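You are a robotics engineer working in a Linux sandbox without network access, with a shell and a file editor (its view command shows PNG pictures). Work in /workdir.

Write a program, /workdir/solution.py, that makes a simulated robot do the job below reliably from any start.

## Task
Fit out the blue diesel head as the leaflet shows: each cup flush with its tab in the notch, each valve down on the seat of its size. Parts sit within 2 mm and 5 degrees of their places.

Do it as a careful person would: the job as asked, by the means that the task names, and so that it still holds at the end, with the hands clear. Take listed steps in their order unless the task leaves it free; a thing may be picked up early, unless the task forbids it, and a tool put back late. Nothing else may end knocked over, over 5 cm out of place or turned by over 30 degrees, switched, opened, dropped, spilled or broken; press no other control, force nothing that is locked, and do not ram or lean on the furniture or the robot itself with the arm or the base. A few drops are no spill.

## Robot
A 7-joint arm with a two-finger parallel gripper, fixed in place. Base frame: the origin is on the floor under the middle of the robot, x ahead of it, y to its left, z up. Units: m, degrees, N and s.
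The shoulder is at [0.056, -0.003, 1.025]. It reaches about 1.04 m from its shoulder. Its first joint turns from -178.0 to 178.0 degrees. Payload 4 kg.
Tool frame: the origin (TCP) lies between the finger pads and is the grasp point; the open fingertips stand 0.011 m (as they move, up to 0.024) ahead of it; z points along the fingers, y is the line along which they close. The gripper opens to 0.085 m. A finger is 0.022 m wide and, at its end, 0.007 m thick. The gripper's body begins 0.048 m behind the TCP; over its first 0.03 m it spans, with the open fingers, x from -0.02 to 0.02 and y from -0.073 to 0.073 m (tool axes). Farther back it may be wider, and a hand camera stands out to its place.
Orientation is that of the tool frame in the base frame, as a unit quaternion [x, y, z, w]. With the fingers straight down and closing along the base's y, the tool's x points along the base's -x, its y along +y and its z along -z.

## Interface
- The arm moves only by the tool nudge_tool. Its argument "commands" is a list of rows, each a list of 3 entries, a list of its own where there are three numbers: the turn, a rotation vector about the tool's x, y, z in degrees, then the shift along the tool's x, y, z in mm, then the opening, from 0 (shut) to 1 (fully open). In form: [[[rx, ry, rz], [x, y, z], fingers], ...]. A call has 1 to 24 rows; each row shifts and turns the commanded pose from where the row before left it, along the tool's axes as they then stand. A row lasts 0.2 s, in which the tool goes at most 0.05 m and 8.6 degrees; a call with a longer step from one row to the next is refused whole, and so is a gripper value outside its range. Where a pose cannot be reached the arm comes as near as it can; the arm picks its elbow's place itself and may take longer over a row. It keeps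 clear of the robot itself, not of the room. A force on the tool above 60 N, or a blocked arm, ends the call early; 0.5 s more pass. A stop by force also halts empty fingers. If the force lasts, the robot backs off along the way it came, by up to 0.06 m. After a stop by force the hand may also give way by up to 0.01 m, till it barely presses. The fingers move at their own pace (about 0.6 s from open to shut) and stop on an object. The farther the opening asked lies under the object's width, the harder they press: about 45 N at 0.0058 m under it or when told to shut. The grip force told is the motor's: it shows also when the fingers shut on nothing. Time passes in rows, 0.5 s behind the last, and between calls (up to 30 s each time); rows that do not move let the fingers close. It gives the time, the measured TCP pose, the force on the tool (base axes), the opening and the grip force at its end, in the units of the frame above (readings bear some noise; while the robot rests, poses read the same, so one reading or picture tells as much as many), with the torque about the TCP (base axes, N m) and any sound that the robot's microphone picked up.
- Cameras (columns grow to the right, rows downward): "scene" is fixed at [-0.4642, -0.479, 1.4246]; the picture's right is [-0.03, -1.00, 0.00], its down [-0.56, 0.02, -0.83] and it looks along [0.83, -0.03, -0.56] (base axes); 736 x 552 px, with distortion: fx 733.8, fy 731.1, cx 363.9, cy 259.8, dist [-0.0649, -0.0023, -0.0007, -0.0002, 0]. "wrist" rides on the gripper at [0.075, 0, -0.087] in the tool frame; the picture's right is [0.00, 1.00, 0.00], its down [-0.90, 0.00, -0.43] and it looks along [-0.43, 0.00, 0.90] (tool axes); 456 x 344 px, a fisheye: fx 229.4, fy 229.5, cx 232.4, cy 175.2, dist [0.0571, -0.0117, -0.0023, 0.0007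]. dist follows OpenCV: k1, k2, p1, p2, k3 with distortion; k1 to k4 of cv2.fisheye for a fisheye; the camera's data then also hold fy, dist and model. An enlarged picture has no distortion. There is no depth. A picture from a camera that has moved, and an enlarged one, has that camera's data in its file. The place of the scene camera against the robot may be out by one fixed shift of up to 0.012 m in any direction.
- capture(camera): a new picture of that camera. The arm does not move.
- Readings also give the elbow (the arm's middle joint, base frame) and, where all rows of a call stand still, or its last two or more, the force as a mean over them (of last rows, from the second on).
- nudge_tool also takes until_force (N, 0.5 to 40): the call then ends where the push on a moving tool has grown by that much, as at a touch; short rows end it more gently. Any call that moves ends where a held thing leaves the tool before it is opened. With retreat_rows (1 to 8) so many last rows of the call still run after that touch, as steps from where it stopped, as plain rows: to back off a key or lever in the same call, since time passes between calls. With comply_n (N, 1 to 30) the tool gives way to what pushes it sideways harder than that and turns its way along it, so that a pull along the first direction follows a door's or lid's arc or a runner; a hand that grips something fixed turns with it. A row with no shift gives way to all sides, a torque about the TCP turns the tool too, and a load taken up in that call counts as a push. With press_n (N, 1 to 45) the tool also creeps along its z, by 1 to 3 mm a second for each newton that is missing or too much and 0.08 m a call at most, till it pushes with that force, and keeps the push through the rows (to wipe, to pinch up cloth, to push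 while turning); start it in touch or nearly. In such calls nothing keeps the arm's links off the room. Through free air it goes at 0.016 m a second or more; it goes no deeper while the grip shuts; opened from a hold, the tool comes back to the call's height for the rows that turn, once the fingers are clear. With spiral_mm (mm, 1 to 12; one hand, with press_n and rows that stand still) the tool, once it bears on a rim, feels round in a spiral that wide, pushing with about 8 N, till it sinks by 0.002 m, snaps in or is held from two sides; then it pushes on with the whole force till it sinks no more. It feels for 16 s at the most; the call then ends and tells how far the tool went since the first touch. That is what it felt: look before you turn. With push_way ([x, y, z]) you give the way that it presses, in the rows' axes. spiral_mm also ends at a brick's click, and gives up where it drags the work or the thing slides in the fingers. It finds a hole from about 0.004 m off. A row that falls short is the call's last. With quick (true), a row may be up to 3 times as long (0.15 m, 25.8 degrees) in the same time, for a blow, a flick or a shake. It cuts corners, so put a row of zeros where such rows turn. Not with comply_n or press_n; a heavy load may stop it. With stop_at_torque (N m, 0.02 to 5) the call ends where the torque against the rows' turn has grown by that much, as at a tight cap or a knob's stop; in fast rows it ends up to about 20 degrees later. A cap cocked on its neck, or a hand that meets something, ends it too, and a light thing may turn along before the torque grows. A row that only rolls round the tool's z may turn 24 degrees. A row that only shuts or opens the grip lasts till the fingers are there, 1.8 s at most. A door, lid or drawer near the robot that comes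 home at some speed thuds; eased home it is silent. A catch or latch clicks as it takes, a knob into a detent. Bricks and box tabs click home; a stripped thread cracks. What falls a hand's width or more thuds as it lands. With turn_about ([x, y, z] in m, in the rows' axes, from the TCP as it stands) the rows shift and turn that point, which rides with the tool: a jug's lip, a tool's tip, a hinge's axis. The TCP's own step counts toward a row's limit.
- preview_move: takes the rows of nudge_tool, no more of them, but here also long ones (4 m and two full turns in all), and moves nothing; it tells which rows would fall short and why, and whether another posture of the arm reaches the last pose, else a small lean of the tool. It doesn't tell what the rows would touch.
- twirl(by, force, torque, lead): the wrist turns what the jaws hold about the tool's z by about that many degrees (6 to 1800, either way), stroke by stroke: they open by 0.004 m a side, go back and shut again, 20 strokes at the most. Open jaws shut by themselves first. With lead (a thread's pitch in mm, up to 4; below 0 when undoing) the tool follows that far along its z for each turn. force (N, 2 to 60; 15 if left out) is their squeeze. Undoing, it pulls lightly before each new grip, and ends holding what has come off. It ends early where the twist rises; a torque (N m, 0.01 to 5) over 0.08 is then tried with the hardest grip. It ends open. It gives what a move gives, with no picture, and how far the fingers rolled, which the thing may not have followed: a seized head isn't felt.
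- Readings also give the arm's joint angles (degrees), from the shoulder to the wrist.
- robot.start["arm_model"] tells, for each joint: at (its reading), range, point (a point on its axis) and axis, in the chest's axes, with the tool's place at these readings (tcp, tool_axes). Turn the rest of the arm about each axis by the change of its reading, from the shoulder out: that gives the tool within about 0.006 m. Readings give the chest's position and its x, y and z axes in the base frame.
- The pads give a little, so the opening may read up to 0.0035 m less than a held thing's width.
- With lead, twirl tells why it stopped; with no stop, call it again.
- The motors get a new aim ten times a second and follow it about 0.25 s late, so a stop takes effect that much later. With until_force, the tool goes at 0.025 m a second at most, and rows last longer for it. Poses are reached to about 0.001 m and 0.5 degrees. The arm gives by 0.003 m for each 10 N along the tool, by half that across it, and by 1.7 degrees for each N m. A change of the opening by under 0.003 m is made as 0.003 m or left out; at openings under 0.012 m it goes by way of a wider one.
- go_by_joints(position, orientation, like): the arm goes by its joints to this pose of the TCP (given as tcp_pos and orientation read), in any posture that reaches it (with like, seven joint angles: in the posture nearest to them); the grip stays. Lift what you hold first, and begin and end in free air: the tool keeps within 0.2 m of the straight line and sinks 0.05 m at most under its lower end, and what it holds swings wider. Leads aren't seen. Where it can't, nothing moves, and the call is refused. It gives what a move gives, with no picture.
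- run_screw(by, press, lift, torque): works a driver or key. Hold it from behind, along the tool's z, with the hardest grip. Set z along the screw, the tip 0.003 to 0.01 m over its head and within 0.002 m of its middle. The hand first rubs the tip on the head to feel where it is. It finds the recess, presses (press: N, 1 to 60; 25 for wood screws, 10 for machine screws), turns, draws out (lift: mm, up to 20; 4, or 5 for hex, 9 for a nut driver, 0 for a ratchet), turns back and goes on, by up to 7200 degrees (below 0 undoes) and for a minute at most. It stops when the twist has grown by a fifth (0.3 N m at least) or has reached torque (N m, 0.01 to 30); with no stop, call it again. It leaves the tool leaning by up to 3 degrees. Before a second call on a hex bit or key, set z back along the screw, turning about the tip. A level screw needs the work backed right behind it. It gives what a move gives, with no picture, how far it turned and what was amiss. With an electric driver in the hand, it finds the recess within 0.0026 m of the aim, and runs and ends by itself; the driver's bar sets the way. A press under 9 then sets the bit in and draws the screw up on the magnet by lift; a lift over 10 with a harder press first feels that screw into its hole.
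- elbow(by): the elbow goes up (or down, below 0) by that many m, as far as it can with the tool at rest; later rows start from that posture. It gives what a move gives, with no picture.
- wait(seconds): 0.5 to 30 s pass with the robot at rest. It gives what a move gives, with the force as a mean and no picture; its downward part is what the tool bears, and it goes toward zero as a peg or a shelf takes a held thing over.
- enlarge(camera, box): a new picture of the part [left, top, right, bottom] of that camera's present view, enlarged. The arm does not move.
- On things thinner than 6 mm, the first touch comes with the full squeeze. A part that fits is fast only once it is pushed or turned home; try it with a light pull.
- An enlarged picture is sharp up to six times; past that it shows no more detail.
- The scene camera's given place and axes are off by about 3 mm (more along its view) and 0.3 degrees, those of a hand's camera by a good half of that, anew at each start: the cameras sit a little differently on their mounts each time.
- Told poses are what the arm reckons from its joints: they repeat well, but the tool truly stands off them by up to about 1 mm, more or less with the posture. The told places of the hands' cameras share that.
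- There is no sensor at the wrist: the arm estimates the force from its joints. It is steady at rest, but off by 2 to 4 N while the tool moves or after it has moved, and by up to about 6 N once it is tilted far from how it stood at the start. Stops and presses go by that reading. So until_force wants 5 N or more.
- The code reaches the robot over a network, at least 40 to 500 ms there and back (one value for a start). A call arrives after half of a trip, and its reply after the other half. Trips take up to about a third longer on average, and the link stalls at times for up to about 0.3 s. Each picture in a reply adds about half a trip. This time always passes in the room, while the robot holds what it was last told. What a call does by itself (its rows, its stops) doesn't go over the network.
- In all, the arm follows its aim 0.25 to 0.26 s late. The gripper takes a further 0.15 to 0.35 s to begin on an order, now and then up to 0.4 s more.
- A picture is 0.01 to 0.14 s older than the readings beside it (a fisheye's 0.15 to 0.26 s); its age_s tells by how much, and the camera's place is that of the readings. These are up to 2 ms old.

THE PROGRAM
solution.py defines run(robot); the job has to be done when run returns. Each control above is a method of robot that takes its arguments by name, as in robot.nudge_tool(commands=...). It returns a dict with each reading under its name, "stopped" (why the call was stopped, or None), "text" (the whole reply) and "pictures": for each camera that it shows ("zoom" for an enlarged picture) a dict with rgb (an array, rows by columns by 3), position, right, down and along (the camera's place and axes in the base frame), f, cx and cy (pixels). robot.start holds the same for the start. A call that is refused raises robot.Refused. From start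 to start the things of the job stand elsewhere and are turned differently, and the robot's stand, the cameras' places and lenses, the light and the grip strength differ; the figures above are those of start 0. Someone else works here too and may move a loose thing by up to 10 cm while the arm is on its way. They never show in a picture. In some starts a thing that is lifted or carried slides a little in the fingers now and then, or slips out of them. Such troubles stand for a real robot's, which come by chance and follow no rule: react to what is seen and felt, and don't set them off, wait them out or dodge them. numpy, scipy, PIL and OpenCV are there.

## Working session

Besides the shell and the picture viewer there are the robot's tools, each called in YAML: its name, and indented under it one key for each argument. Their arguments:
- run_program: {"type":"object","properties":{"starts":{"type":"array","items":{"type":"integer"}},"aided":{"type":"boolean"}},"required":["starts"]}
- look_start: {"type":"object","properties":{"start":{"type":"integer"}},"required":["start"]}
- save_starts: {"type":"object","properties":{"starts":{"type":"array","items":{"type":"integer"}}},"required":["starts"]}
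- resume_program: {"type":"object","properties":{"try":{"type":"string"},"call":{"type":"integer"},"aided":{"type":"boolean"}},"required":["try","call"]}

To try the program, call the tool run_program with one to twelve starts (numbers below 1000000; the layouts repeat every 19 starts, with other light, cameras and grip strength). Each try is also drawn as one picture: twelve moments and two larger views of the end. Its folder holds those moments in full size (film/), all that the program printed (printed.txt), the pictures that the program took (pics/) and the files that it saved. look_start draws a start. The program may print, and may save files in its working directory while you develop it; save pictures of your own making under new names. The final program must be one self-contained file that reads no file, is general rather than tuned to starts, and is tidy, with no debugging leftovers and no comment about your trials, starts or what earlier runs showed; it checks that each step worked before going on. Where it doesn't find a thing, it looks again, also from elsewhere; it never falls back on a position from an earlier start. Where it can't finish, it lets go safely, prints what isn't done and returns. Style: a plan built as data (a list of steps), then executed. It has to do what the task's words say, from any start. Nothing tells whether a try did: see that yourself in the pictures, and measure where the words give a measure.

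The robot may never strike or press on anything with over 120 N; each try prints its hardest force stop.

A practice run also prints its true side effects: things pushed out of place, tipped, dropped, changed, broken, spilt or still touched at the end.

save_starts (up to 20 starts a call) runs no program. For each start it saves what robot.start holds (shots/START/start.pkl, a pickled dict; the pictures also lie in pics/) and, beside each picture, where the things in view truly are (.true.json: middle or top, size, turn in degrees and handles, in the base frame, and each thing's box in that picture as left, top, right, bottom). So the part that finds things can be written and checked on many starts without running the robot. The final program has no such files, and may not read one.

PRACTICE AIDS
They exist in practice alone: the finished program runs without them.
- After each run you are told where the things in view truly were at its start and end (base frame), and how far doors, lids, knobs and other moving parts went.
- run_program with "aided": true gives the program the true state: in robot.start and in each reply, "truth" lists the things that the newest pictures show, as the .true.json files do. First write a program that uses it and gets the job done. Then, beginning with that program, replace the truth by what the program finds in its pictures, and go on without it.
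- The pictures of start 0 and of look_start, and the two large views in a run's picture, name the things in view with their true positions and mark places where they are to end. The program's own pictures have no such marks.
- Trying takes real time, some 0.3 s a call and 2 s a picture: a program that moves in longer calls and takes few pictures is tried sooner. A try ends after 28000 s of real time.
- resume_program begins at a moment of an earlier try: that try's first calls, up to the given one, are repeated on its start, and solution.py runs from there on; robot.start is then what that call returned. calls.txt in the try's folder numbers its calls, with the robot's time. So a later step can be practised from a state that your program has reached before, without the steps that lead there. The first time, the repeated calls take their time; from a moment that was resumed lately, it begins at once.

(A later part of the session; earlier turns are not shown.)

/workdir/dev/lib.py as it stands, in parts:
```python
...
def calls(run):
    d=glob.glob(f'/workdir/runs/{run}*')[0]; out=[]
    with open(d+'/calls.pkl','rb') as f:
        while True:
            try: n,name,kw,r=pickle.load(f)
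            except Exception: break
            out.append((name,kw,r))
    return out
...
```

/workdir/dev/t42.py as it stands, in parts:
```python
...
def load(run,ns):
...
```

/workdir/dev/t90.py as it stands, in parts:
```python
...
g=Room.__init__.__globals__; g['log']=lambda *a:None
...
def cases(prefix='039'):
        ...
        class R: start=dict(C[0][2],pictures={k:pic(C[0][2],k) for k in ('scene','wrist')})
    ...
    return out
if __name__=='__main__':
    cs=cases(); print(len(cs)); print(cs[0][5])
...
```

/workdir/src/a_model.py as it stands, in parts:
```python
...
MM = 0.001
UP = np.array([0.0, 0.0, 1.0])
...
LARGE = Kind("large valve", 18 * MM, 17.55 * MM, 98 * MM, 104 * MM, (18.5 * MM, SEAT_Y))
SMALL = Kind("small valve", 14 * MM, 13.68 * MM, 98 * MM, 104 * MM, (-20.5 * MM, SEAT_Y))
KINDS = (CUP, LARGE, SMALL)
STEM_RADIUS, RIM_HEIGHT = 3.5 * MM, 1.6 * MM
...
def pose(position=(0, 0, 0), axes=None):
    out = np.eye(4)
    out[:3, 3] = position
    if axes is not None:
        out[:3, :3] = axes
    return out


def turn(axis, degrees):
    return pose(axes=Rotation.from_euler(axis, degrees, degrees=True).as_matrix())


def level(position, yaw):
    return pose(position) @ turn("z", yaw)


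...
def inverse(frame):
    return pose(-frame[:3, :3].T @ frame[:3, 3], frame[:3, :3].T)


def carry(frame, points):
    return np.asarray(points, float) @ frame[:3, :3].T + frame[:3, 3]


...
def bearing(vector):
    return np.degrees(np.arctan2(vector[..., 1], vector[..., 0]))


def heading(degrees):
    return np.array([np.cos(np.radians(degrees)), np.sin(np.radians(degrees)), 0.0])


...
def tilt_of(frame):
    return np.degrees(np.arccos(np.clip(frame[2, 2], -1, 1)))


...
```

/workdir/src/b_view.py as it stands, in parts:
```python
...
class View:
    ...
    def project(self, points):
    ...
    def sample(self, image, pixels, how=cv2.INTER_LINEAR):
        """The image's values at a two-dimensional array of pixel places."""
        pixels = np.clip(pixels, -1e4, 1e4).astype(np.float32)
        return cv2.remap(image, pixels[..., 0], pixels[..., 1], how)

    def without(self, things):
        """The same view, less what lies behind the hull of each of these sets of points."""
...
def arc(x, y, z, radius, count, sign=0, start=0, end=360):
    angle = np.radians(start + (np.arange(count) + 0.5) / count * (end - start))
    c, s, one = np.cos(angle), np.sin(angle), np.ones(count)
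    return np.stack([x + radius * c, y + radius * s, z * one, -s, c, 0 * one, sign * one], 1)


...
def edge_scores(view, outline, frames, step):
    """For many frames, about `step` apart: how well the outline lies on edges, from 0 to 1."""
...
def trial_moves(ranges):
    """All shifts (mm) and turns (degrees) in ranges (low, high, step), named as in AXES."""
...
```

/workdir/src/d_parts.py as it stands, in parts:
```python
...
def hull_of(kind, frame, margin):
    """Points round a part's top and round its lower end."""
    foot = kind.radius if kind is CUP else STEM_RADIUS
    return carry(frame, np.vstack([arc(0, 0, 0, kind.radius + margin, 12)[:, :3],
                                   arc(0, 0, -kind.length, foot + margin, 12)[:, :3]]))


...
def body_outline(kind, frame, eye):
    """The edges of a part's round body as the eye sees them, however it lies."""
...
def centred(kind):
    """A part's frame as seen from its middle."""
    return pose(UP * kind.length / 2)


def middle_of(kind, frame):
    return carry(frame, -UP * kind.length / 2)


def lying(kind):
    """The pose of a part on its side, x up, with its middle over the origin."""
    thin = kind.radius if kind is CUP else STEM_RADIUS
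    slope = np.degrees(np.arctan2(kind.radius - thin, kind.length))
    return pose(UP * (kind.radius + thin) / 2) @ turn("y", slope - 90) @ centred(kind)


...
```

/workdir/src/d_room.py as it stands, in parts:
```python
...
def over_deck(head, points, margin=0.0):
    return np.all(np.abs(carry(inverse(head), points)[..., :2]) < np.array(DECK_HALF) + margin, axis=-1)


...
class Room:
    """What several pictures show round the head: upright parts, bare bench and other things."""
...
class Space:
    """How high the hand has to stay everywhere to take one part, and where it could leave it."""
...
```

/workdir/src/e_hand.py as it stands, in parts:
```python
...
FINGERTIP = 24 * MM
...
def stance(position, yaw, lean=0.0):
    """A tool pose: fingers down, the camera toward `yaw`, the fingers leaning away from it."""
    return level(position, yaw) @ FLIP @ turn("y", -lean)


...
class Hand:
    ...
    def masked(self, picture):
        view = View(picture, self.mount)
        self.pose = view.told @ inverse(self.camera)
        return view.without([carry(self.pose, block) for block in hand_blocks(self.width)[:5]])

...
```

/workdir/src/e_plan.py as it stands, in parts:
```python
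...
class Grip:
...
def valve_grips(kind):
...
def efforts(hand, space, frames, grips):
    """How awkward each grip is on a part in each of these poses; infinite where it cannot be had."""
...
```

View /workdir/pics/a.jpg

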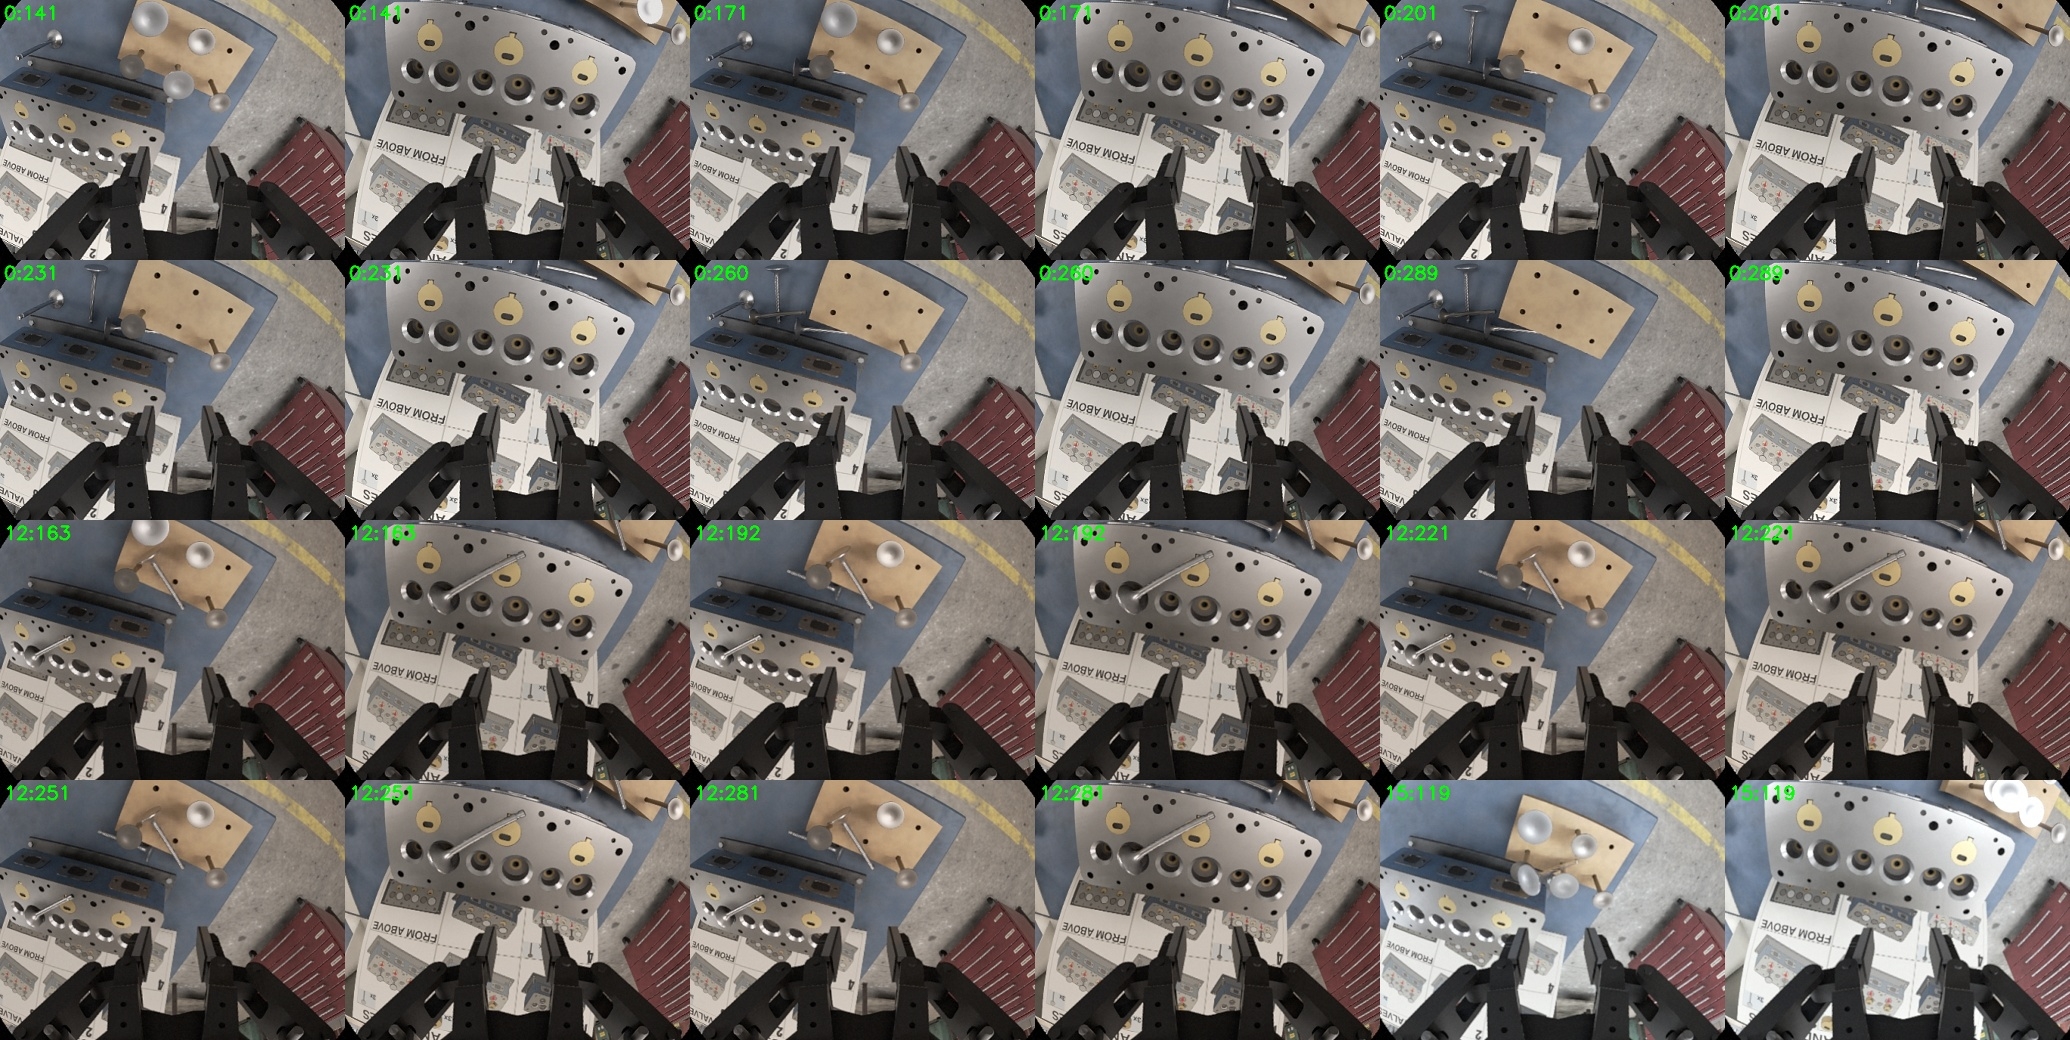

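```bash
cd /workdir/dev && cat > t91.py <<'E'
from t90 import *
def true_pose(t,views):
    kind=LARGE if 'large' in t['name'] else SMALL; c=np.array(t['centre'])
    G=[level(c,y)@turn('y',-t['tilt'])@centred(kind) for y in range(0,360,3)] if t['tilt']<175 else [pose(c)@turn('y',180)@centred(kind)]
    sc=[sum(edge_scores(v,body_outline(kind,f,v.eye),[f],1.2*MM)[0] for v in views) for f in G]
    return kind,G[int(np.argmax(sc))],max(sc)
if __name__=='__main__':
    out=[];seen={}
    for name,kind,head,hand,views,T in cases():
        run=name.split(':')[0]; P=[]
        for t in T:
            k,f,s=true_pose(t,views); new=all(np.linalg.norm(np.subtract(t['centre'],o))>0.004 for o in seen.get(run,[]))
            P.append((k.name,f,s,new))
        seen.setdefault(run,[]).extend(t['centre'] for t in T)
        out.append((name,P))
        for k,f,s,new in P:
            if new: print(name,k[:5],(carry(inverse(head),middle_of(LARGE,f))*1000+(0,0,115)).round(),'tilt %.0f'%tilt_of(f),'dir %.0f'%bearing((inverse(head)@f)[:3,2]),'%.2f'%s,len(P))
    pickle.dump(dict(out),open('/workdir/dev/truevalves.pkl','wb'))
E
python3 t91.py
```

```text
039_start0:141 large [-90.  99.  49.] tilt 180 dir -45 1.88 1
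039_start0:171 large [67. 83. 11.] tilt 81 dir -174 2.51 2
039_start0:201 large [-16. 119.  11.] tilt 81 dir 90 1.84 3
039_start0:260 small [-18.  90.  13.] tilt 89 dir -162 1.76 4
039_start0:260 large [-25. 118.  10.] tilt 82 dir 96 1.79 4
039_start12:163 large [111. 124.  49.] tilt 80 dir 138 2.09 2
039_start12:163 large [-26.  16. 119.] tilt 89 dir -141 2.29 2
039_start12:192 large [47. 95. 11.] tilt 81 dir -3 2.30 3
039_start15:119 large [128. 106.  78.] tilt 40 dir -168 1.85 1
039_start15:148 large [-169.  213.    6.] tilt 78 dir -66 0.86 2
039_start15:220 small [56. 78.  8.] tilt 84 dir 174 2.05 3
039_start15:220 large [138. 117.  50.] tilt 81 dir -144 1.78 3
039_start15:249 small [55. 73.  8.] tilt 84 dir 177 2.14 4
039_start15:249 small [-9. 90. 13.] tilt 90 dir 48 2.28 4
039_start17:159 large [-189.  153.   10.] tilt 81 dir -33 1.48 1
039_start17:189 large [-45. 133.  10.] tilt 81 dir -6 2.04 2
039_start17:218 large [-44. 179.  10.] tilt 81 dir 27 1.45 2
039_start17:276 small [  2. 109.   8.] tilt 84 dir 156 2.01 3
039_start2:164 large [109.  71.  86.] tilt 17 dir -93 2.87 1
039_start2:195 large [ -3. 125.  11.] tilt 81 dir 93 1.64 2
039_start2:224 small [ 70. 147.   9.] tilt 84 dir 87 2.08 3
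039_start2:224 large [-63.  77.  11.] tilt 81 dir 162 2.35 3
039_start2:253 small [ 40. 101.   9.] tilt 84 dir 126 2.62 4
039_start2:282 small [ 28. 135.   9.] tilt 84 dir 135 2.06 5
039_start2:282 small [33. 96.  9.] tilt 84 dir 138 2.83 5
039_start4:220 small [-151.   68.    9.] tilt 84 dir 177 2.25 1
039_start4:249 small [ 66. 104.  49.] tilt 84 dir 18 2.01 2
039_start7:239 large [133. 130.  51.] tilt 81 dir 21 1.80 1
039_start7:268 small [ -2. 109.   9.] tilt 84 dir 102 2.20 2
039_start9:150 large [  8. 138.  30.] tilt 57 dir 39 1.77 1
039_start9:269 large [-31.  24. 120.] tilt 89 dir -126 2.24 3
039_start9:269 small [-91.  99.   9.] tilt 84 dir 126 1.91 3
```

```bash
cd /workdir/dev && cat > t92.py <<'E'
from t90 import *
TV=pickle.load(open('/workdir/dev/truevalves.pkl','rb'))
def extra(kind):
    G=[]
    for along in (22,36):
        for lean in (45,-45,55,-55):
            tip = np.array([along, 0, 2.5 + 11 * heading(abs(lean))[1]]) * MM
            G += [('steep',Grip(inverse(lying(kind)) @ stance(tip, yaw, lean) @ pose(-UP * FINGERTIP), 2 * STEM_RADIUS,25)) for yaw in (0,180)]
    side=turn('y',90)
    for d in (30,55):
        G+=[('shallow',Grip(pose(-UP*d*MM)@side@stance(-UP*2.5*MM,yaw)@pose(-UP*FINGERTIP),2*STEM_RADIUS,25)) for yaw in (0,180)]
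    G+=[('pinch',Grip(pose(-UP*4*MM)@side@stance(UP*6*MM,yaw,lean)@pose(-UP*FINGERTIP),8*MM,40)) for yaw in (90,270) for lean in (0,)]
    return G
cs=cases(); rack={}
for name,kind,head,hand,views,T in cs:
    P=TV[name]; room=Room(head,views[:4],[LARGE,SMALL]); run=name.split(':')[0]
    for k,f,s,new in P:
        if not new: continue
        kind=LARGE if 'large' in k else SMALL
        r=copy.copy(room); r.views=[v.without([hull_of(LARGE if 'large' in k2 else SMALL,f2,5*MM) for k2,f2,_,_ in P if f2 is not f]) for v in views[:4]]
        r.upright={q:[u for u in us if all(np.linalg.norm(u[:3,3]-f2[:3,3])>0.02 for _,f2,_,_ in P)] for q,us in room.upright.items()}
        sp=Space(r,kind,f)
        G=[('final' if x.final else 'stem',x) for x in valve_grips(kind)]+extra(kind)
        c=efforts(hand,sp,[f@turn('z',a) for a in range(0,360,15)],[x for _,x in G]).min(axis=0)
        best={}
        for (n,_),v in zip(G,c):
            if np.isfinite(v): best[n]=min(best.get(n,1e9),round(v))
        print(name[9:],k[:1],(carry(inverse(head),middle_of(LARGE,f))*1000+(0,0,115)).round(),'tilt %.0f'%tilt_of(f),'dir %.0f'%bearing((inverse(head)@f)[:3,2]),len(r.upright[LARGE])+len(r.upright[SMALL]),best)
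E
python3 t92.py
```

```text
0:141 l [-90.  99.  49.] tilt 180 dir -45 7 {'steep': 5}
0:171 l [67. 83. 11.] tilt 81 dir -174 5 {}
0:201 l [-16. 119.  11.] tilt 81 dir 90 3 {'stem': 12, 'shallow': 38, 'pinch': 9}
0:260 s [-18.  90.  13.] tilt 89 dir -162 1 {'pinch': 64}
0:260 l [-25. 118.  10.] tilt 82 dir 96 1 {'stem': 14, 'shallow': 37, 'pinch': 8}
12:163 l [111. 124.  49.] tilt 80 dir 138 4 {}
12:163 l [-26.  16. 119.] tilt 89 dir -141 4 {'steep': 19, 'shallow': 3, 'pinch': 3}
12:192 l [47. 95. 11.] tilt 81 dir -3 3 {'pinch': 71}
15:119 l [128. 106.  78.] tilt 40 dir -168 4 {'final': 33}
15:148 l [-169.  213.    6.] tilt 78 dir -66 3 {'stem': 1, 'shallow': 2, 'pinch': 13}
15:220 s [56. 78.  8.] tilt 84 dir 174 2 {}
15:220 l [138. 117.  50.] tilt 81 dir -144 2 {}
15:249 s [55. 73.  8.] tilt 84 dir 177 1 {}
15:249 s [-9. 90. 13.] tilt 90 dir 48 1 {'pinch': 6}
17:159 l [-189.  153.   10.] tilt 81 dir -33 6 {'stem': 1, 'shallow': 2, 'pinch': 11}
17:189 l [-45. 133.  10.] tilt 81 dir -6 5 {'stem': 14, 'shallow': 14, 'pinch': 14}
17:218 l [-44. 179.  10.] tilt 81 dir 27 3 {'stem': 3, 'shallow': 4, 'pinch': 7}
17:276 s [  2. 109.   8.] tilt 84 dir 156 1 {'final': 17, 'stem': 40, 'pinch': 14}
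2:164 l [109.  71.  86.] tilt 17 dir -93 4 {'final': 5}
2:195 l [ -3. 125.  11.] tilt 81 dir 93 3 {'stem': 2, 'shallow': 10, 'pinch': 9}
2:224 s [ 70. 147.   9.] tilt 84 dir 87 2 {'pinch': 11}
2:224 l [-63.  77.  11.] tilt 81 dir 162 2 {}
2:253 s [ 40. 101.   9.] tilt 84 dir 126 1 {'final': 14, 'stem': 19}
2:282 s [ 28. 135.   9.] tilt 84 dir 135 0 {'final': 12, 'stem': 2, 'steep': 11, 'shallow': 26, 'pinch': 8}
2:282 s [33. 96.  9.] tilt 84 dir 138 0 {'final': 12, 'stem': 28}
4:220 s [-151.   68.    9.] tilt 84 dir 177 5 {'stem': 20, 'pinch': 8}
4:249 s [ 66. 104.  49.] tilt 84 dir 18 4 {}
7:239 l [133. 130.  51.] tilt 81 dir 21 5 {}
7:268 s [ -2. 109.   9.] tilt 84 dir 102 4 {'stem': 19, 'pinch': 12}
9:150 l [  8. 138.  30.] tilt 57 dir 39 4 {'stem': 38, 'shallow': 75}
9:269 l [-31.  24. 120.] tilt 89 dir -126 0 {'stem': 4, 'shallow': 4, 'pinch': 8}
9:269 s [-91.  99.   9.] tilt 84 dir 126 0 {'final': 11, 'stem': 2, 'steep': 37, 'pinch': 14}
```

```bash
cd /workdir/dev && cat > t93.py <<'E'
from t90 import *
TV=pickle.load(open('/workdir/dev/truevalves.pkl','rb'))
def thinness(view):
    root=np.sqrt(view.rgb+4)*15
    plain=cv2.medianBlur(root.astype(np.uint8),K).astype(np.float32)
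    off=root-plain
    mean=off.mean(axis=2)
    return cv2.GaussianBlur(np.tanh(np.hypot(mean/A,(off[...,0]-off[...,2])/B)),(0,0),1.0)
K,A,B=17,25,12
def spot(room,kind,top=6):
    cell=3*MM; low=np.array([-0.36,-0.07,-0.112]); shape=(210,125,46)
    local=np.stack(np.indices(shape),-1)*cell+low
    points=carry(room.head,local).reshape(shape[0],-1,3)
    under=(local[...,2]<0).reshape(shape[0],-1)
    known=[h for k in KINDS for f in room.upright[k] for h in (hull_of(k,f,2*MM)[:12],carry(f,np.vstack([arc(0,0,z,5*MM,6)[:,:3] for z in (0,-0.064)])))]
    tot=np.zeros(points.shape[:2]);cnt=np.zeros(points.shape[:2]); views=[v.without(known) for v in room.views]
    lowv=[v.without([room.casting]) for v in views]
    for v,lv in zip(views,lowv):
        px=v.project(points)
        seen=np.where(under,v.sample(lv.free,px,cv2.INTER_NEAREST),v.sample(v.free,px,cv2.INTER_NEAREST))
        tot+=seen*np.log(v.sample(thinness(v),px)+0.05); cnt+=seen
    V=np.exp((tot+np.log(P0)*W0)/(cnt+W0)).reshape(shape)
    V[over_deck(room.head,points,0).reshape(shape)&(local[...,2]<0)]=0
    seeds=np.argwhere((V>0.4)&(V==ndimage.maximum_filter(V,2)))
    seeds=seeds[np.argsort(-V[tuple(seeds.T)])[:6000]]
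    ways=np.array([heading(y)*heading(t)[1]+UP*heading(t)[0] for t in range(0,91,6) for y in np.linspace(0,360,int(60*heading(t)[1])+1,endpoint=False)])
    offs=np.rint(ways[:,None]*np.linspace(-12,12,9)[:,None]).astype(int)
    Vp=np.pad(V,13); st=np.array(Vp.strides)//Vp.itemsize
    sc=np.zeros((len(seeds),len(ways)),np.float32); flat=np.sqrt(Vp).ravel().astype(np.float32); base=(seeds+13)@st
    for k in range(9): sc+=flat[base[:,None]+offs[:,k]@st]
    best=sc.argmax(1); s=sc.max(1)/9
    out=[]
    lines=[]
    for i in np.argsort(-s):
        c=carry(room.head,seeds[i]*cell+low); d=room.head[:3,:3]@ways[best[i]]
        if any(np.linalg.norm(c-c2)<20*MM and abs(d@d2)>0.95 for c2,d2 in lines): continue
        lines.append((c,d))
        for e in (d,-d):
            f=level(c,bearing(e))@turn('y',np.degrees(np.arccos(e[2])))@pose(UP*0.058)
            tr=f@trial_moves(dict(z=(-20,20,2),x=(-2,2,2),y=(-2,2,2)))
            vs=views if c[2]>room.head[2,3] else lowv
            q=sum(edge_scores(v,body_outline(kind,f,v.eye),tr,1.5*MM) for v in vs)
            out.append((q.max(),s[i],tr[q.argmax()]))
        if len(lines)>=N: break
    out.sort(key=lambda t:-t[0]*t[1]**E_)
    return out,len(seeds)
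P0,W0,N,E_=0.3,0.5,40,2
if __name__=='__main__':
    nv=int(sys.argv[1]); cs=cases(); R=[]
    for name,kind,head,hand,views,T in cs:
        P=TV[name]; room=Room(head,views[:nv],[LARGE,SMALL])
        for k,f,s,new in P:
            if not new: continue
            kind=LARGE if 'large' in k else SMALL
            room.upright={q:[u for u in us if all(np.linalg.norm(u[:3,3]-f2[:3,3])>0.02 for _,f2,_,_ in P)] for q,us in room.upright.items()}
            t0=time.time(); out,ns=spot(room,kind)
            def near(g,f): return np.linalg.norm(middle_of(kind,g)-middle_of(kind,f))<0.025 and abs(g[:3,2]@f[:3,2])>0.95
            out=[o for o in out if near(o[2],f) or not any(near(o[2],f2) for _,f2,_,_ in P)]
            r=[i for i,o in enumerate(out) if near(o[2],f)]
            R.append(r[0] if r else 99)
            o=out[r[0]] if r else None
            print(name[9:],k[:1],(carry(inverse(head),middle_of(LARGE,f))*1000+(0,0,115)).round(),'%.0f'%tilt_of(f),'rank',r[:1],'' if o is None else '%.2f %.2f err %.0fmm %.0fdeg'%(o[0],o[1],1000*np.linalg.norm(middle_of(kind,o[2])-middle_of(kind,f)),np.degrees(np.arccos(o[2][:3,2]@f[:3,2]))),'| false',[(round(float(o[0]),2),round(float(o[1]),2)) for o in out if not near(o[2],f)][:1],ns,'%.1fs'%(time.time()-t0))
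    print(sorted(R))
E
python3 t93.py 5
```

```text
0:141 l [-90.  99.  49.] 180 rank []  | false [(1.03, 0.82)] 6000 3.9s
0:171 l [67. 83. 11.] 81 rank [0] 2.69 0.88 err 1mm 4deg | false [(2.45, 0.84)] 6000 3.7s
0:201 l [-16. 119.  11.] 81 rank [7] 1.86 0.85 err 25mm 177deg | false [(2.59, 0.85)] 6000 3.9s
0:260 s [-18.  90.  13.] 89 rank [4] 1.74 0.89 err 2mm 7deg | false [(2.3, 0.82)] 6000 3.8s
0:260 l [-25. 118.  10.] 82 rank [9] 1.73 0.84 err 1mm 4deg | false [(2.3, 0.82)] 6000 3.4s
12:163 l [111. 124.  49.] 80 rank [0] 2.23 0.88 err 2mm 4deg | false [(1.93, 0.83)] 6000 3.7s
12:163 l [-26.  16. 119.] 89 rank [0] 2.44 0.84 err 5mm 2deg | false [(1.93, 0.83)] 6000 3.5s
12:192 l [47. 95. 11.] 81 rank [0] 2.31 0.88 err 3mm 4deg | false [(1.88, 0.84)] 6000 3.6s
15:119 l [128. 106.  78.] 40 rank []  | false [(2.33, 0.84)] 6000 4.2s
15:148 l [-169.  213.    6.] 78 rank []  | false [(2.42, 0.84)] 6000 3.6s
15:220 s [56. 78.  8.] 84 rank []  | false [(2.4, 0.84)] 6000 4.0s
15:220 l [138. 117.  50.] 81 rank [1] 1.96 0.88 err 5mm 10deg | false [(2.33, 0.84)] 6000 3.7s
15:249 s [55. 73.  8.] 84 rank []  | false [(2.44, 0.83)] 6000 3.5s
15:249 s [-9. 90. 13.] 90 rank [0] 2.42 0.89 err 3mm 1deg | false [(2.44, 0.83)] 6000 3.5s
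17:159 l [-189.  153.   10.] 81 rank [0] 1.85 0.88 err 1mm 4deg | false [(1.61, 0.82)] 6000 4.2s
17:189 l [-45. 133.  10.] 81 rank [0] 2.01 0.90 err 2mm 3deg | false [(1.81, 0.88)] 6000 3.9s
17:218 l [-44. 179.  10.] 81 rank [0] 1.64 0.87 err 10mm 10deg | false [(1.72, 0.83)] 6000 3.9s
17:276 s [  2. 109.   8.] 84 rank [0] 1.95 0.90 err 8mm 7deg | false [(2.1, 0.83)] 6000 4.0s
2:164 l [109.  71.  86.] 17 rank [24] 1.12 0.84 err 14mm 17deg | false [(1.93, 0.85)] 6000 2.8s
2:195 l [ -3. 125.  11.] 81 rank [2] 2.11 0.86 err 23mm 177deg | false [(2.29, 0.87)] 6000 2.9s
2:224 s [ 70. 147.   9.] 84 rank [2] 2.23 0.85 err 8mm 7deg | false [(2.09, 0.9)] 6000 3.0s
2:224 l [-63.  77.  11.] 81 rank [0] 2.38 0.90 err 2mm 4deg | false [(2.09, 0.9)] 6000 2.8s
2:253 s [ 40. 101.   9.] 84 rank [0] 2.87 0.90 err 3mm 0deg | false [(2.3, 0.86)] 6000 2.9s
2:282 s [ 28. 135.   9.] 84 rank [0] 2.31 0.90 err 3mm 3deg | false [(2.25, 0.89)] 6000 2.9s
2:282 s [33. 96.  9.] 84 rank [0] 2.98 0.91 err 2mm 0deg | false [(2.25, 0.89)] 6000 2.8s
4:220 s [-151.   68.    9.] 84 rank [0] 2.20 0.86 err 2mm 3deg | false [(1.58, 0.88)] 6000 3.0s
4:249 s [ 66. 104.  49.] 84 rank [0] 2.22 0.87 err 2mm 6deg | false [(2.19, 0.87)] 6000 2.9s
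7:239 l [133. 130.  51.] 81 rank [1] 1.60 0.85 err 10mm 16deg | false [(1.58, 0.86)] 6000 2.9s
7:268 s [ -2. 109.   9.] 84 rank [0] 2.26 0.87 err 10mm 180deg | false [(1.57, 0.85)] 6000 2.9s
9:150 l [  8. 138.  30.] 57 rank [0] 1.82 0.82 err 3mm 5deg | false [(1.72, 0.84)] 6000 3.0s
9:269 l [-31.  24. 120.] 89 rank []  | false [(1.57, 0.82)] 6000 4.0s
9:269 s [-91.  99.   9.] 84 rank [0] 2.14 0.88 err 16mm 180deg | false [(1.53, 0.83)] 6000 3.9s
[0, 0, 0, 0, 0, 0, 0, 0, 0, 0, 0, 0, 0, 0, 0, 0, 0, 0, 1, 1, 2, 2, 4, 7, 9, 24, 99, 99, 99, 99, 99, 99]
```

```bash
cd /workdir/dev && cat > t94.py <<'E'
from t90 import *
from multiprocessing import Pool
TV=pickle.load(open('/workdir/dev/truevalves.pkl','rb'))
PAR=dict(A=20,B=10,P0=0.15,W0=0.5,N=12,E=3,BL=1.0,mode=0,thr=0.3)
for a in sys.argv[1:]:
    if '=' in a: PAR[a.split('=')[0]]=float(a.split('=')[1])
def change(now,before):
    root=np.sqrt(now.rgb+4)*15
    px=np.stack(np.meshgrid(np.arange(456),np.arange(344)),-1)
    # pixel -> direction by table lookup is avoided: shift found from poses at the middle
    return root
def thinness(view):
    root=np.sqrt(view.rgb+4)*15
    off=root-cv2.medianBlur(root.astype(np.uint8),17).astype(np.float32)
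    return cv2.GaussianBlur(np.tanh(np.hypot(off.mean(axis=2)/PAR['A'],(off[...,0]-off[...,2])/PAR['B'])),(0,0),1.0)
def spot(room,before,kind):
    cell=3*MM; low=np.array([-0.36,-0.07,-0.112]); shape=(210,125,46)
    local=np.stack(np.indices(shape),-1)*cell+low
    points=carry(room.head,local).reshape(shape[0],-1,3)
    under=(local[...,2]<0).reshape(shape[0],-1)
    known=[h for k in KINDS for f in room.upright[k] for h in (hull_of(k,f,2*MM)[:12],)]
    tot=np.zeros(points.shape[:2]);cnt=np.zeros(points.shape[:2]); views=[v.without(known) for v in room.views]
    lowv=[v.without([room.casting]) for v in views]
    for v,lv,b in zip(views,lowv,before):
        px=v.project(points); pb=b.project(points)
        seen=np.where(under,v.sample(lv.free,px,cv2.INTER_NEAREST),v.sample(v.free,px,cv2.INTER_NEAREST))
        r1,r0=[cv2.GaussianBlur(np.sqrt(q.rgb+4)*15,(0,0),PAR['BL']) for q in (v,b)]
        off=v.sample(r1,px)-b.sample(r0*np.median(r1/r0,axis=(0,1)).astype(np.float32),pb)
        ch=np.tanh(np.hypot(off.mean(axis=2)/PAR['A'],(off[...,0]-off[...,2])/PAR['B']))
        if PAR['mode']==0: ch=np.minimum(ch,v.sample(thinness(v),px))
        tot+=seen*np.log(ch+0.05); cnt+=seen
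    V=np.exp((tot+np.log(PAR['P0'])*PAR['W0'])/(cnt+PAR['W0'])).reshape(shape)
    V[over_deck(room.head,points,0).reshape(shape)&(local[...,2]<0)]=0
    seeds=np.argwhere((V>PAR['thr']))
    seeds=seeds[np.argsort(-V[tuple(seeds.T)])[:6000]]
    ways=np.array([heading(y)*heading(t)[1]+UP*heading(t)[0] for t in range(0,91,6) for y in np.linspace(0,360,int(60*heading(t)[1])+1,endpoint=False)])
    offs=np.rint(ways[:,None]*np.linspace(-14,14,11)[:,None]).astype(int)
    Vp=np.pad(V,15); st=np.array(Vp.strides)//Vp.itemsize
    sc=np.zeros((len(seeds),len(ways)),np.float32); flat=np.sqrt(Vp).ravel().astype(np.float32); base=(seeds+15)@st
    for k in range(11): sc+=flat[base[:,None]+offs[:,k]@st]
    best=sc.argmax(1); s=sc.max(1)/11
    out=[]
    lines=[]
    for i in np.argsort(-s):
        c=carry(room.head,seeds[i]*cell+low); d=room.head[:3,:3]@ways[best[i]]
        if any(np.linalg.norm(c-c2)<20*MM and abs(d@d2)>0.95 for c2,d2 in lines): continue
        lines.append((c,d))
        for e in (d,-d):
            f=level(c,bearing(e))@turn('y',np.degrees(np.arccos(e[2])))@pose(UP*0.052)
            tr=f@trial_moves(dict(z=(-20,20,2),x=(-2,2,2),y=(-2,2,2)))
            vs=views if c[2]>room.head[2,3] else lowv
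            q=sum(edge_scores(v,body_outline(kind,f,v.eye),tr,1.5*MM) for v in vs)
            out.append((q.max(),s[i],tr[q.argmax()]))
        if len(lines)>=PAR['N']: break
    out.sort(key=lambda t:-t[0]*t[1]**PAR['E'])
    return out,len(seeds)
def baseline(name,hand):
    run,n=name.split(':'); C=calls(run); n=int(n)
    ns=[i for i in range(n) if C[i][0]=='capture' and C[i][1]['camera']=='wrist'][-4:]
    out=[]
    for i in ns:
        hand.width=[c[2]['width'] for c in C[:i] if 'width' in c[2]][-1]; out.append(hand.masked(pic(C[i][2])))
    return out
cs=cases()
def one(i):
    cv2.setNumThreads(1)
    name,kind,head,hand,views,T=cs[i]; P=TV[name]; res=[]
    if not any(p[3] for p in P): return res
    room=Room(head,views[:4],[LARGE,SMALL]); before=baseline(name,hand)
    if max(np.linalg.norm(a.eye-b.eye) for a,b in zip(before,views))>0.01: return res
    for k,f,s,new in P:
        if not new: continue
        kind=LARGE if 'large' in k else SMALL
        room.upright={q:[u for u in us if all(np.linalg.norm(u[:3,3]-f2[:3,3])>0.02 for _,f2,_,_ in P)] for q,us in room.upright.items()}
        t0=time.time(); out,ns=spot(room,before,kind)
        def near(g,f): return np.linalg.norm(middle_of(kind,g)-middle_of(kind,f))<0.025 and abs(g[:3,2]@f[:3,2])>0.95
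        out=[o for o in out if near(o[2],f) or not any(near(o[2],f2) for _,f2,_,_ in P)]
        r=[i for i,o in enumerate(out) if near(o[2],f)]
        o=out[r[0]] if r else None
        res.append((r[0] if r else 99,' '.join(map(str,(name[9:],k[:1],(carry(inverse(head),middle_of(LARGE,f))*1000+(0,0,115)).round(),'%.0f'%tilt_of(f),'rank',r[:1],'' if o is None else '%.2f %.2f err %.0fmm %.0fdeg'%(o[0],o[1],1000*np.linalg.norm(middle_of(kind,o[2])-middle_of(kind,f)),np.degrees(np.arccos(o[2][:3,2]@f[:3,2]))),'| false',[(round(float(o[0]),2),round(float(o[1]),2)) for o in out if not near(o[2],f)][:1],ns)))))
    return res
if __name__=='__main__':
    R=sum(Pool(4).map(one,range(len(cs))),[])
    for r,t in R:
        if r>0 or 'all' in sys.argv: print(t)
    print(sorted(r for r,_ in R))
E
nproc; python3 t94.py all
```

```text
2
0:141 l [-90.  99.  49.] 180 rank [0] 1.96 0.77 err 1mm 0deg | false [(1.05, 0.72)] 6000
0:171 l [67. 83. 11.] 81 rank [0] 1.97 0.80 err 3mm 4deg | false [(1.86, 0.81)] 6000
0:201 l [-16. 119.  11.] 81 rank [0] 1.75 0.83 err 23mm 177deg | false [(1.56, 0.67)] 6000
0:260 s [-18.  90.  13.] 89 rank [0] 1.89 0.85 err 2mm 1deg | false [(1.65, 0.83)] 6000
0:260 l [-25. 118.  10.] 82 rank [1] 1.69 0.80 err 1mm 2deg | false [(1.68, 0.83)] 6000
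12:163 l [111. 124.  49.] 80 rank [0] 1.36 0.80 err 8mm 14deg | false [(1.17, 0.79)] 6000
12:163 l [-26.  16. 119.] 89 rank [0] 1.83 0.82 err 2mm 2deg | false [(1.17, 0.79)] 6000
12:192 l [47. 95. 11.] 81 rank [1] 1.85 0.83 err 16mm 9deg | false [(1.94, 0.82)] 6000
15:119 l [128. 106.  78.] 40 rank [10] 1.00 0.73 err 10mm 12deg | false [(1.13, 0.77)] 6000
15:148 l [-169.  213.    6.] 78 rank []  | false [(0.88, 0.73)] 6000
15:220 s [56. 78.  8.] 84 rank []  | false [(1.65, 0.78)] 6000
15:220 l [138. 117.  50.] 81 rank [0] 1.57 0.83 err 7mm 10deg | false [(1.59, 0.78)] 6000
15:249 s [55. 73.  8.] 84 rank [2] 1.63 0.78 err 11mm 8deg | false [(1.5, 0.84)] 6000
15:249 s [-9. 90. 13.] 90 rank [0] 2.14 0.84 err 10mm 168deg | false [(1.5, 0.84)] 6000
17:159 l [-189.  153.   10.] 81 rank [0] 1.67 0.83 err 3mm 4deg | false [(1.28, 0.72)] 6000
17:189 l [-45. 133.  10.] 81 rank [0] 1.89 0.86 err 5mm 9deg | false [(1.7, 0.85)] 6000
17:218 l [-44. 179.  10.] 81 rank [0] 1.46 0.80 err 3mm 4deg | false [(1.5, 0.79)] 6000
17:276 s [  2. 109.   8.] 84 rank [0] 1.92 0.86 err 3mm 7deg | false [(1.59, 0.8)] 6000
2:164 l [109.  71.  86.] 17 rank []  | false [(1.58, 0.7)] 6000
2:195 l [ -3. 125.  11.] 81 rank [0] 1.96 0.84 err 3mm 3deg | false [(1.87, 0.71)] 6000
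2:224 s [ 70. 147.   9.] 84 rank [0] 2.13 0.82 err 5mm 12deg | false [(1.98, 0.78)] 6000
2:224 l [-63.  77.  11.] 81 rank [0] 2.02 0.85 err 3mm 4deg | false [(1.93, 0.78)] 6000
2:253 s [ 40. 101.   9.] 84 rank [0] 2.49 0.86 err 3mm 0deg | false [(1.65, 0.72)] 6000
2:282 s [ 28. 135.   9.] 84 rank [0] 2.34 0.87 err 2mm 3deg | false [(1.81, 0.82)] 6000
2:282 s [33. 96.  9.] 84 rank [0] 2.56 0.84 err 3mm 0deg | false [(1.81, 0.82)] 6000
4:220 s [-151.   68.    9.] 84 rank [0] 2.10 0.84 err 1mm 3deg | false [(1.75, 0.83)] 6000
4:249 s [ 66. 104.  49.] 84 rank [0] 2.07 0.84 err 4mm 6deg | false [(1.95, 0.84)] 6000
7:239 l [133. 130.  51.] 81 rank []  | false [(1.36, 0.74)] 6000
7:268 s [ -2. 109.   9.] 84 rank [0] 2.00 0.84 err 1mm 0deg | false [(1.15, 0.73)] 6000
9:150 l [  8. 138.  30.] 57 rank [0] 1.61 0.81 err 19mm 9deg | false [(1.45, 0.78)] 6000
9:269 l [-31.  24. 120.] 89 rank [0] 1.76 0.77 err 12mm 1deg | false [(1.73, 0.72)] 6000
9:269 s [-91.  99.   9.] 84 rank [0] 2.10 0.85 err 15mm 180deg | false [(1.77, 0.72)] 6000
[0, 0, 0, 0, 0, 0, 0, 0, 0, 0, 0, 0, 0, 0, 0, 0, 0, 0, 0, 0, 0, 0, 0, 0, 1, 1, 2, 10, 99, 99, 99, 99]
```

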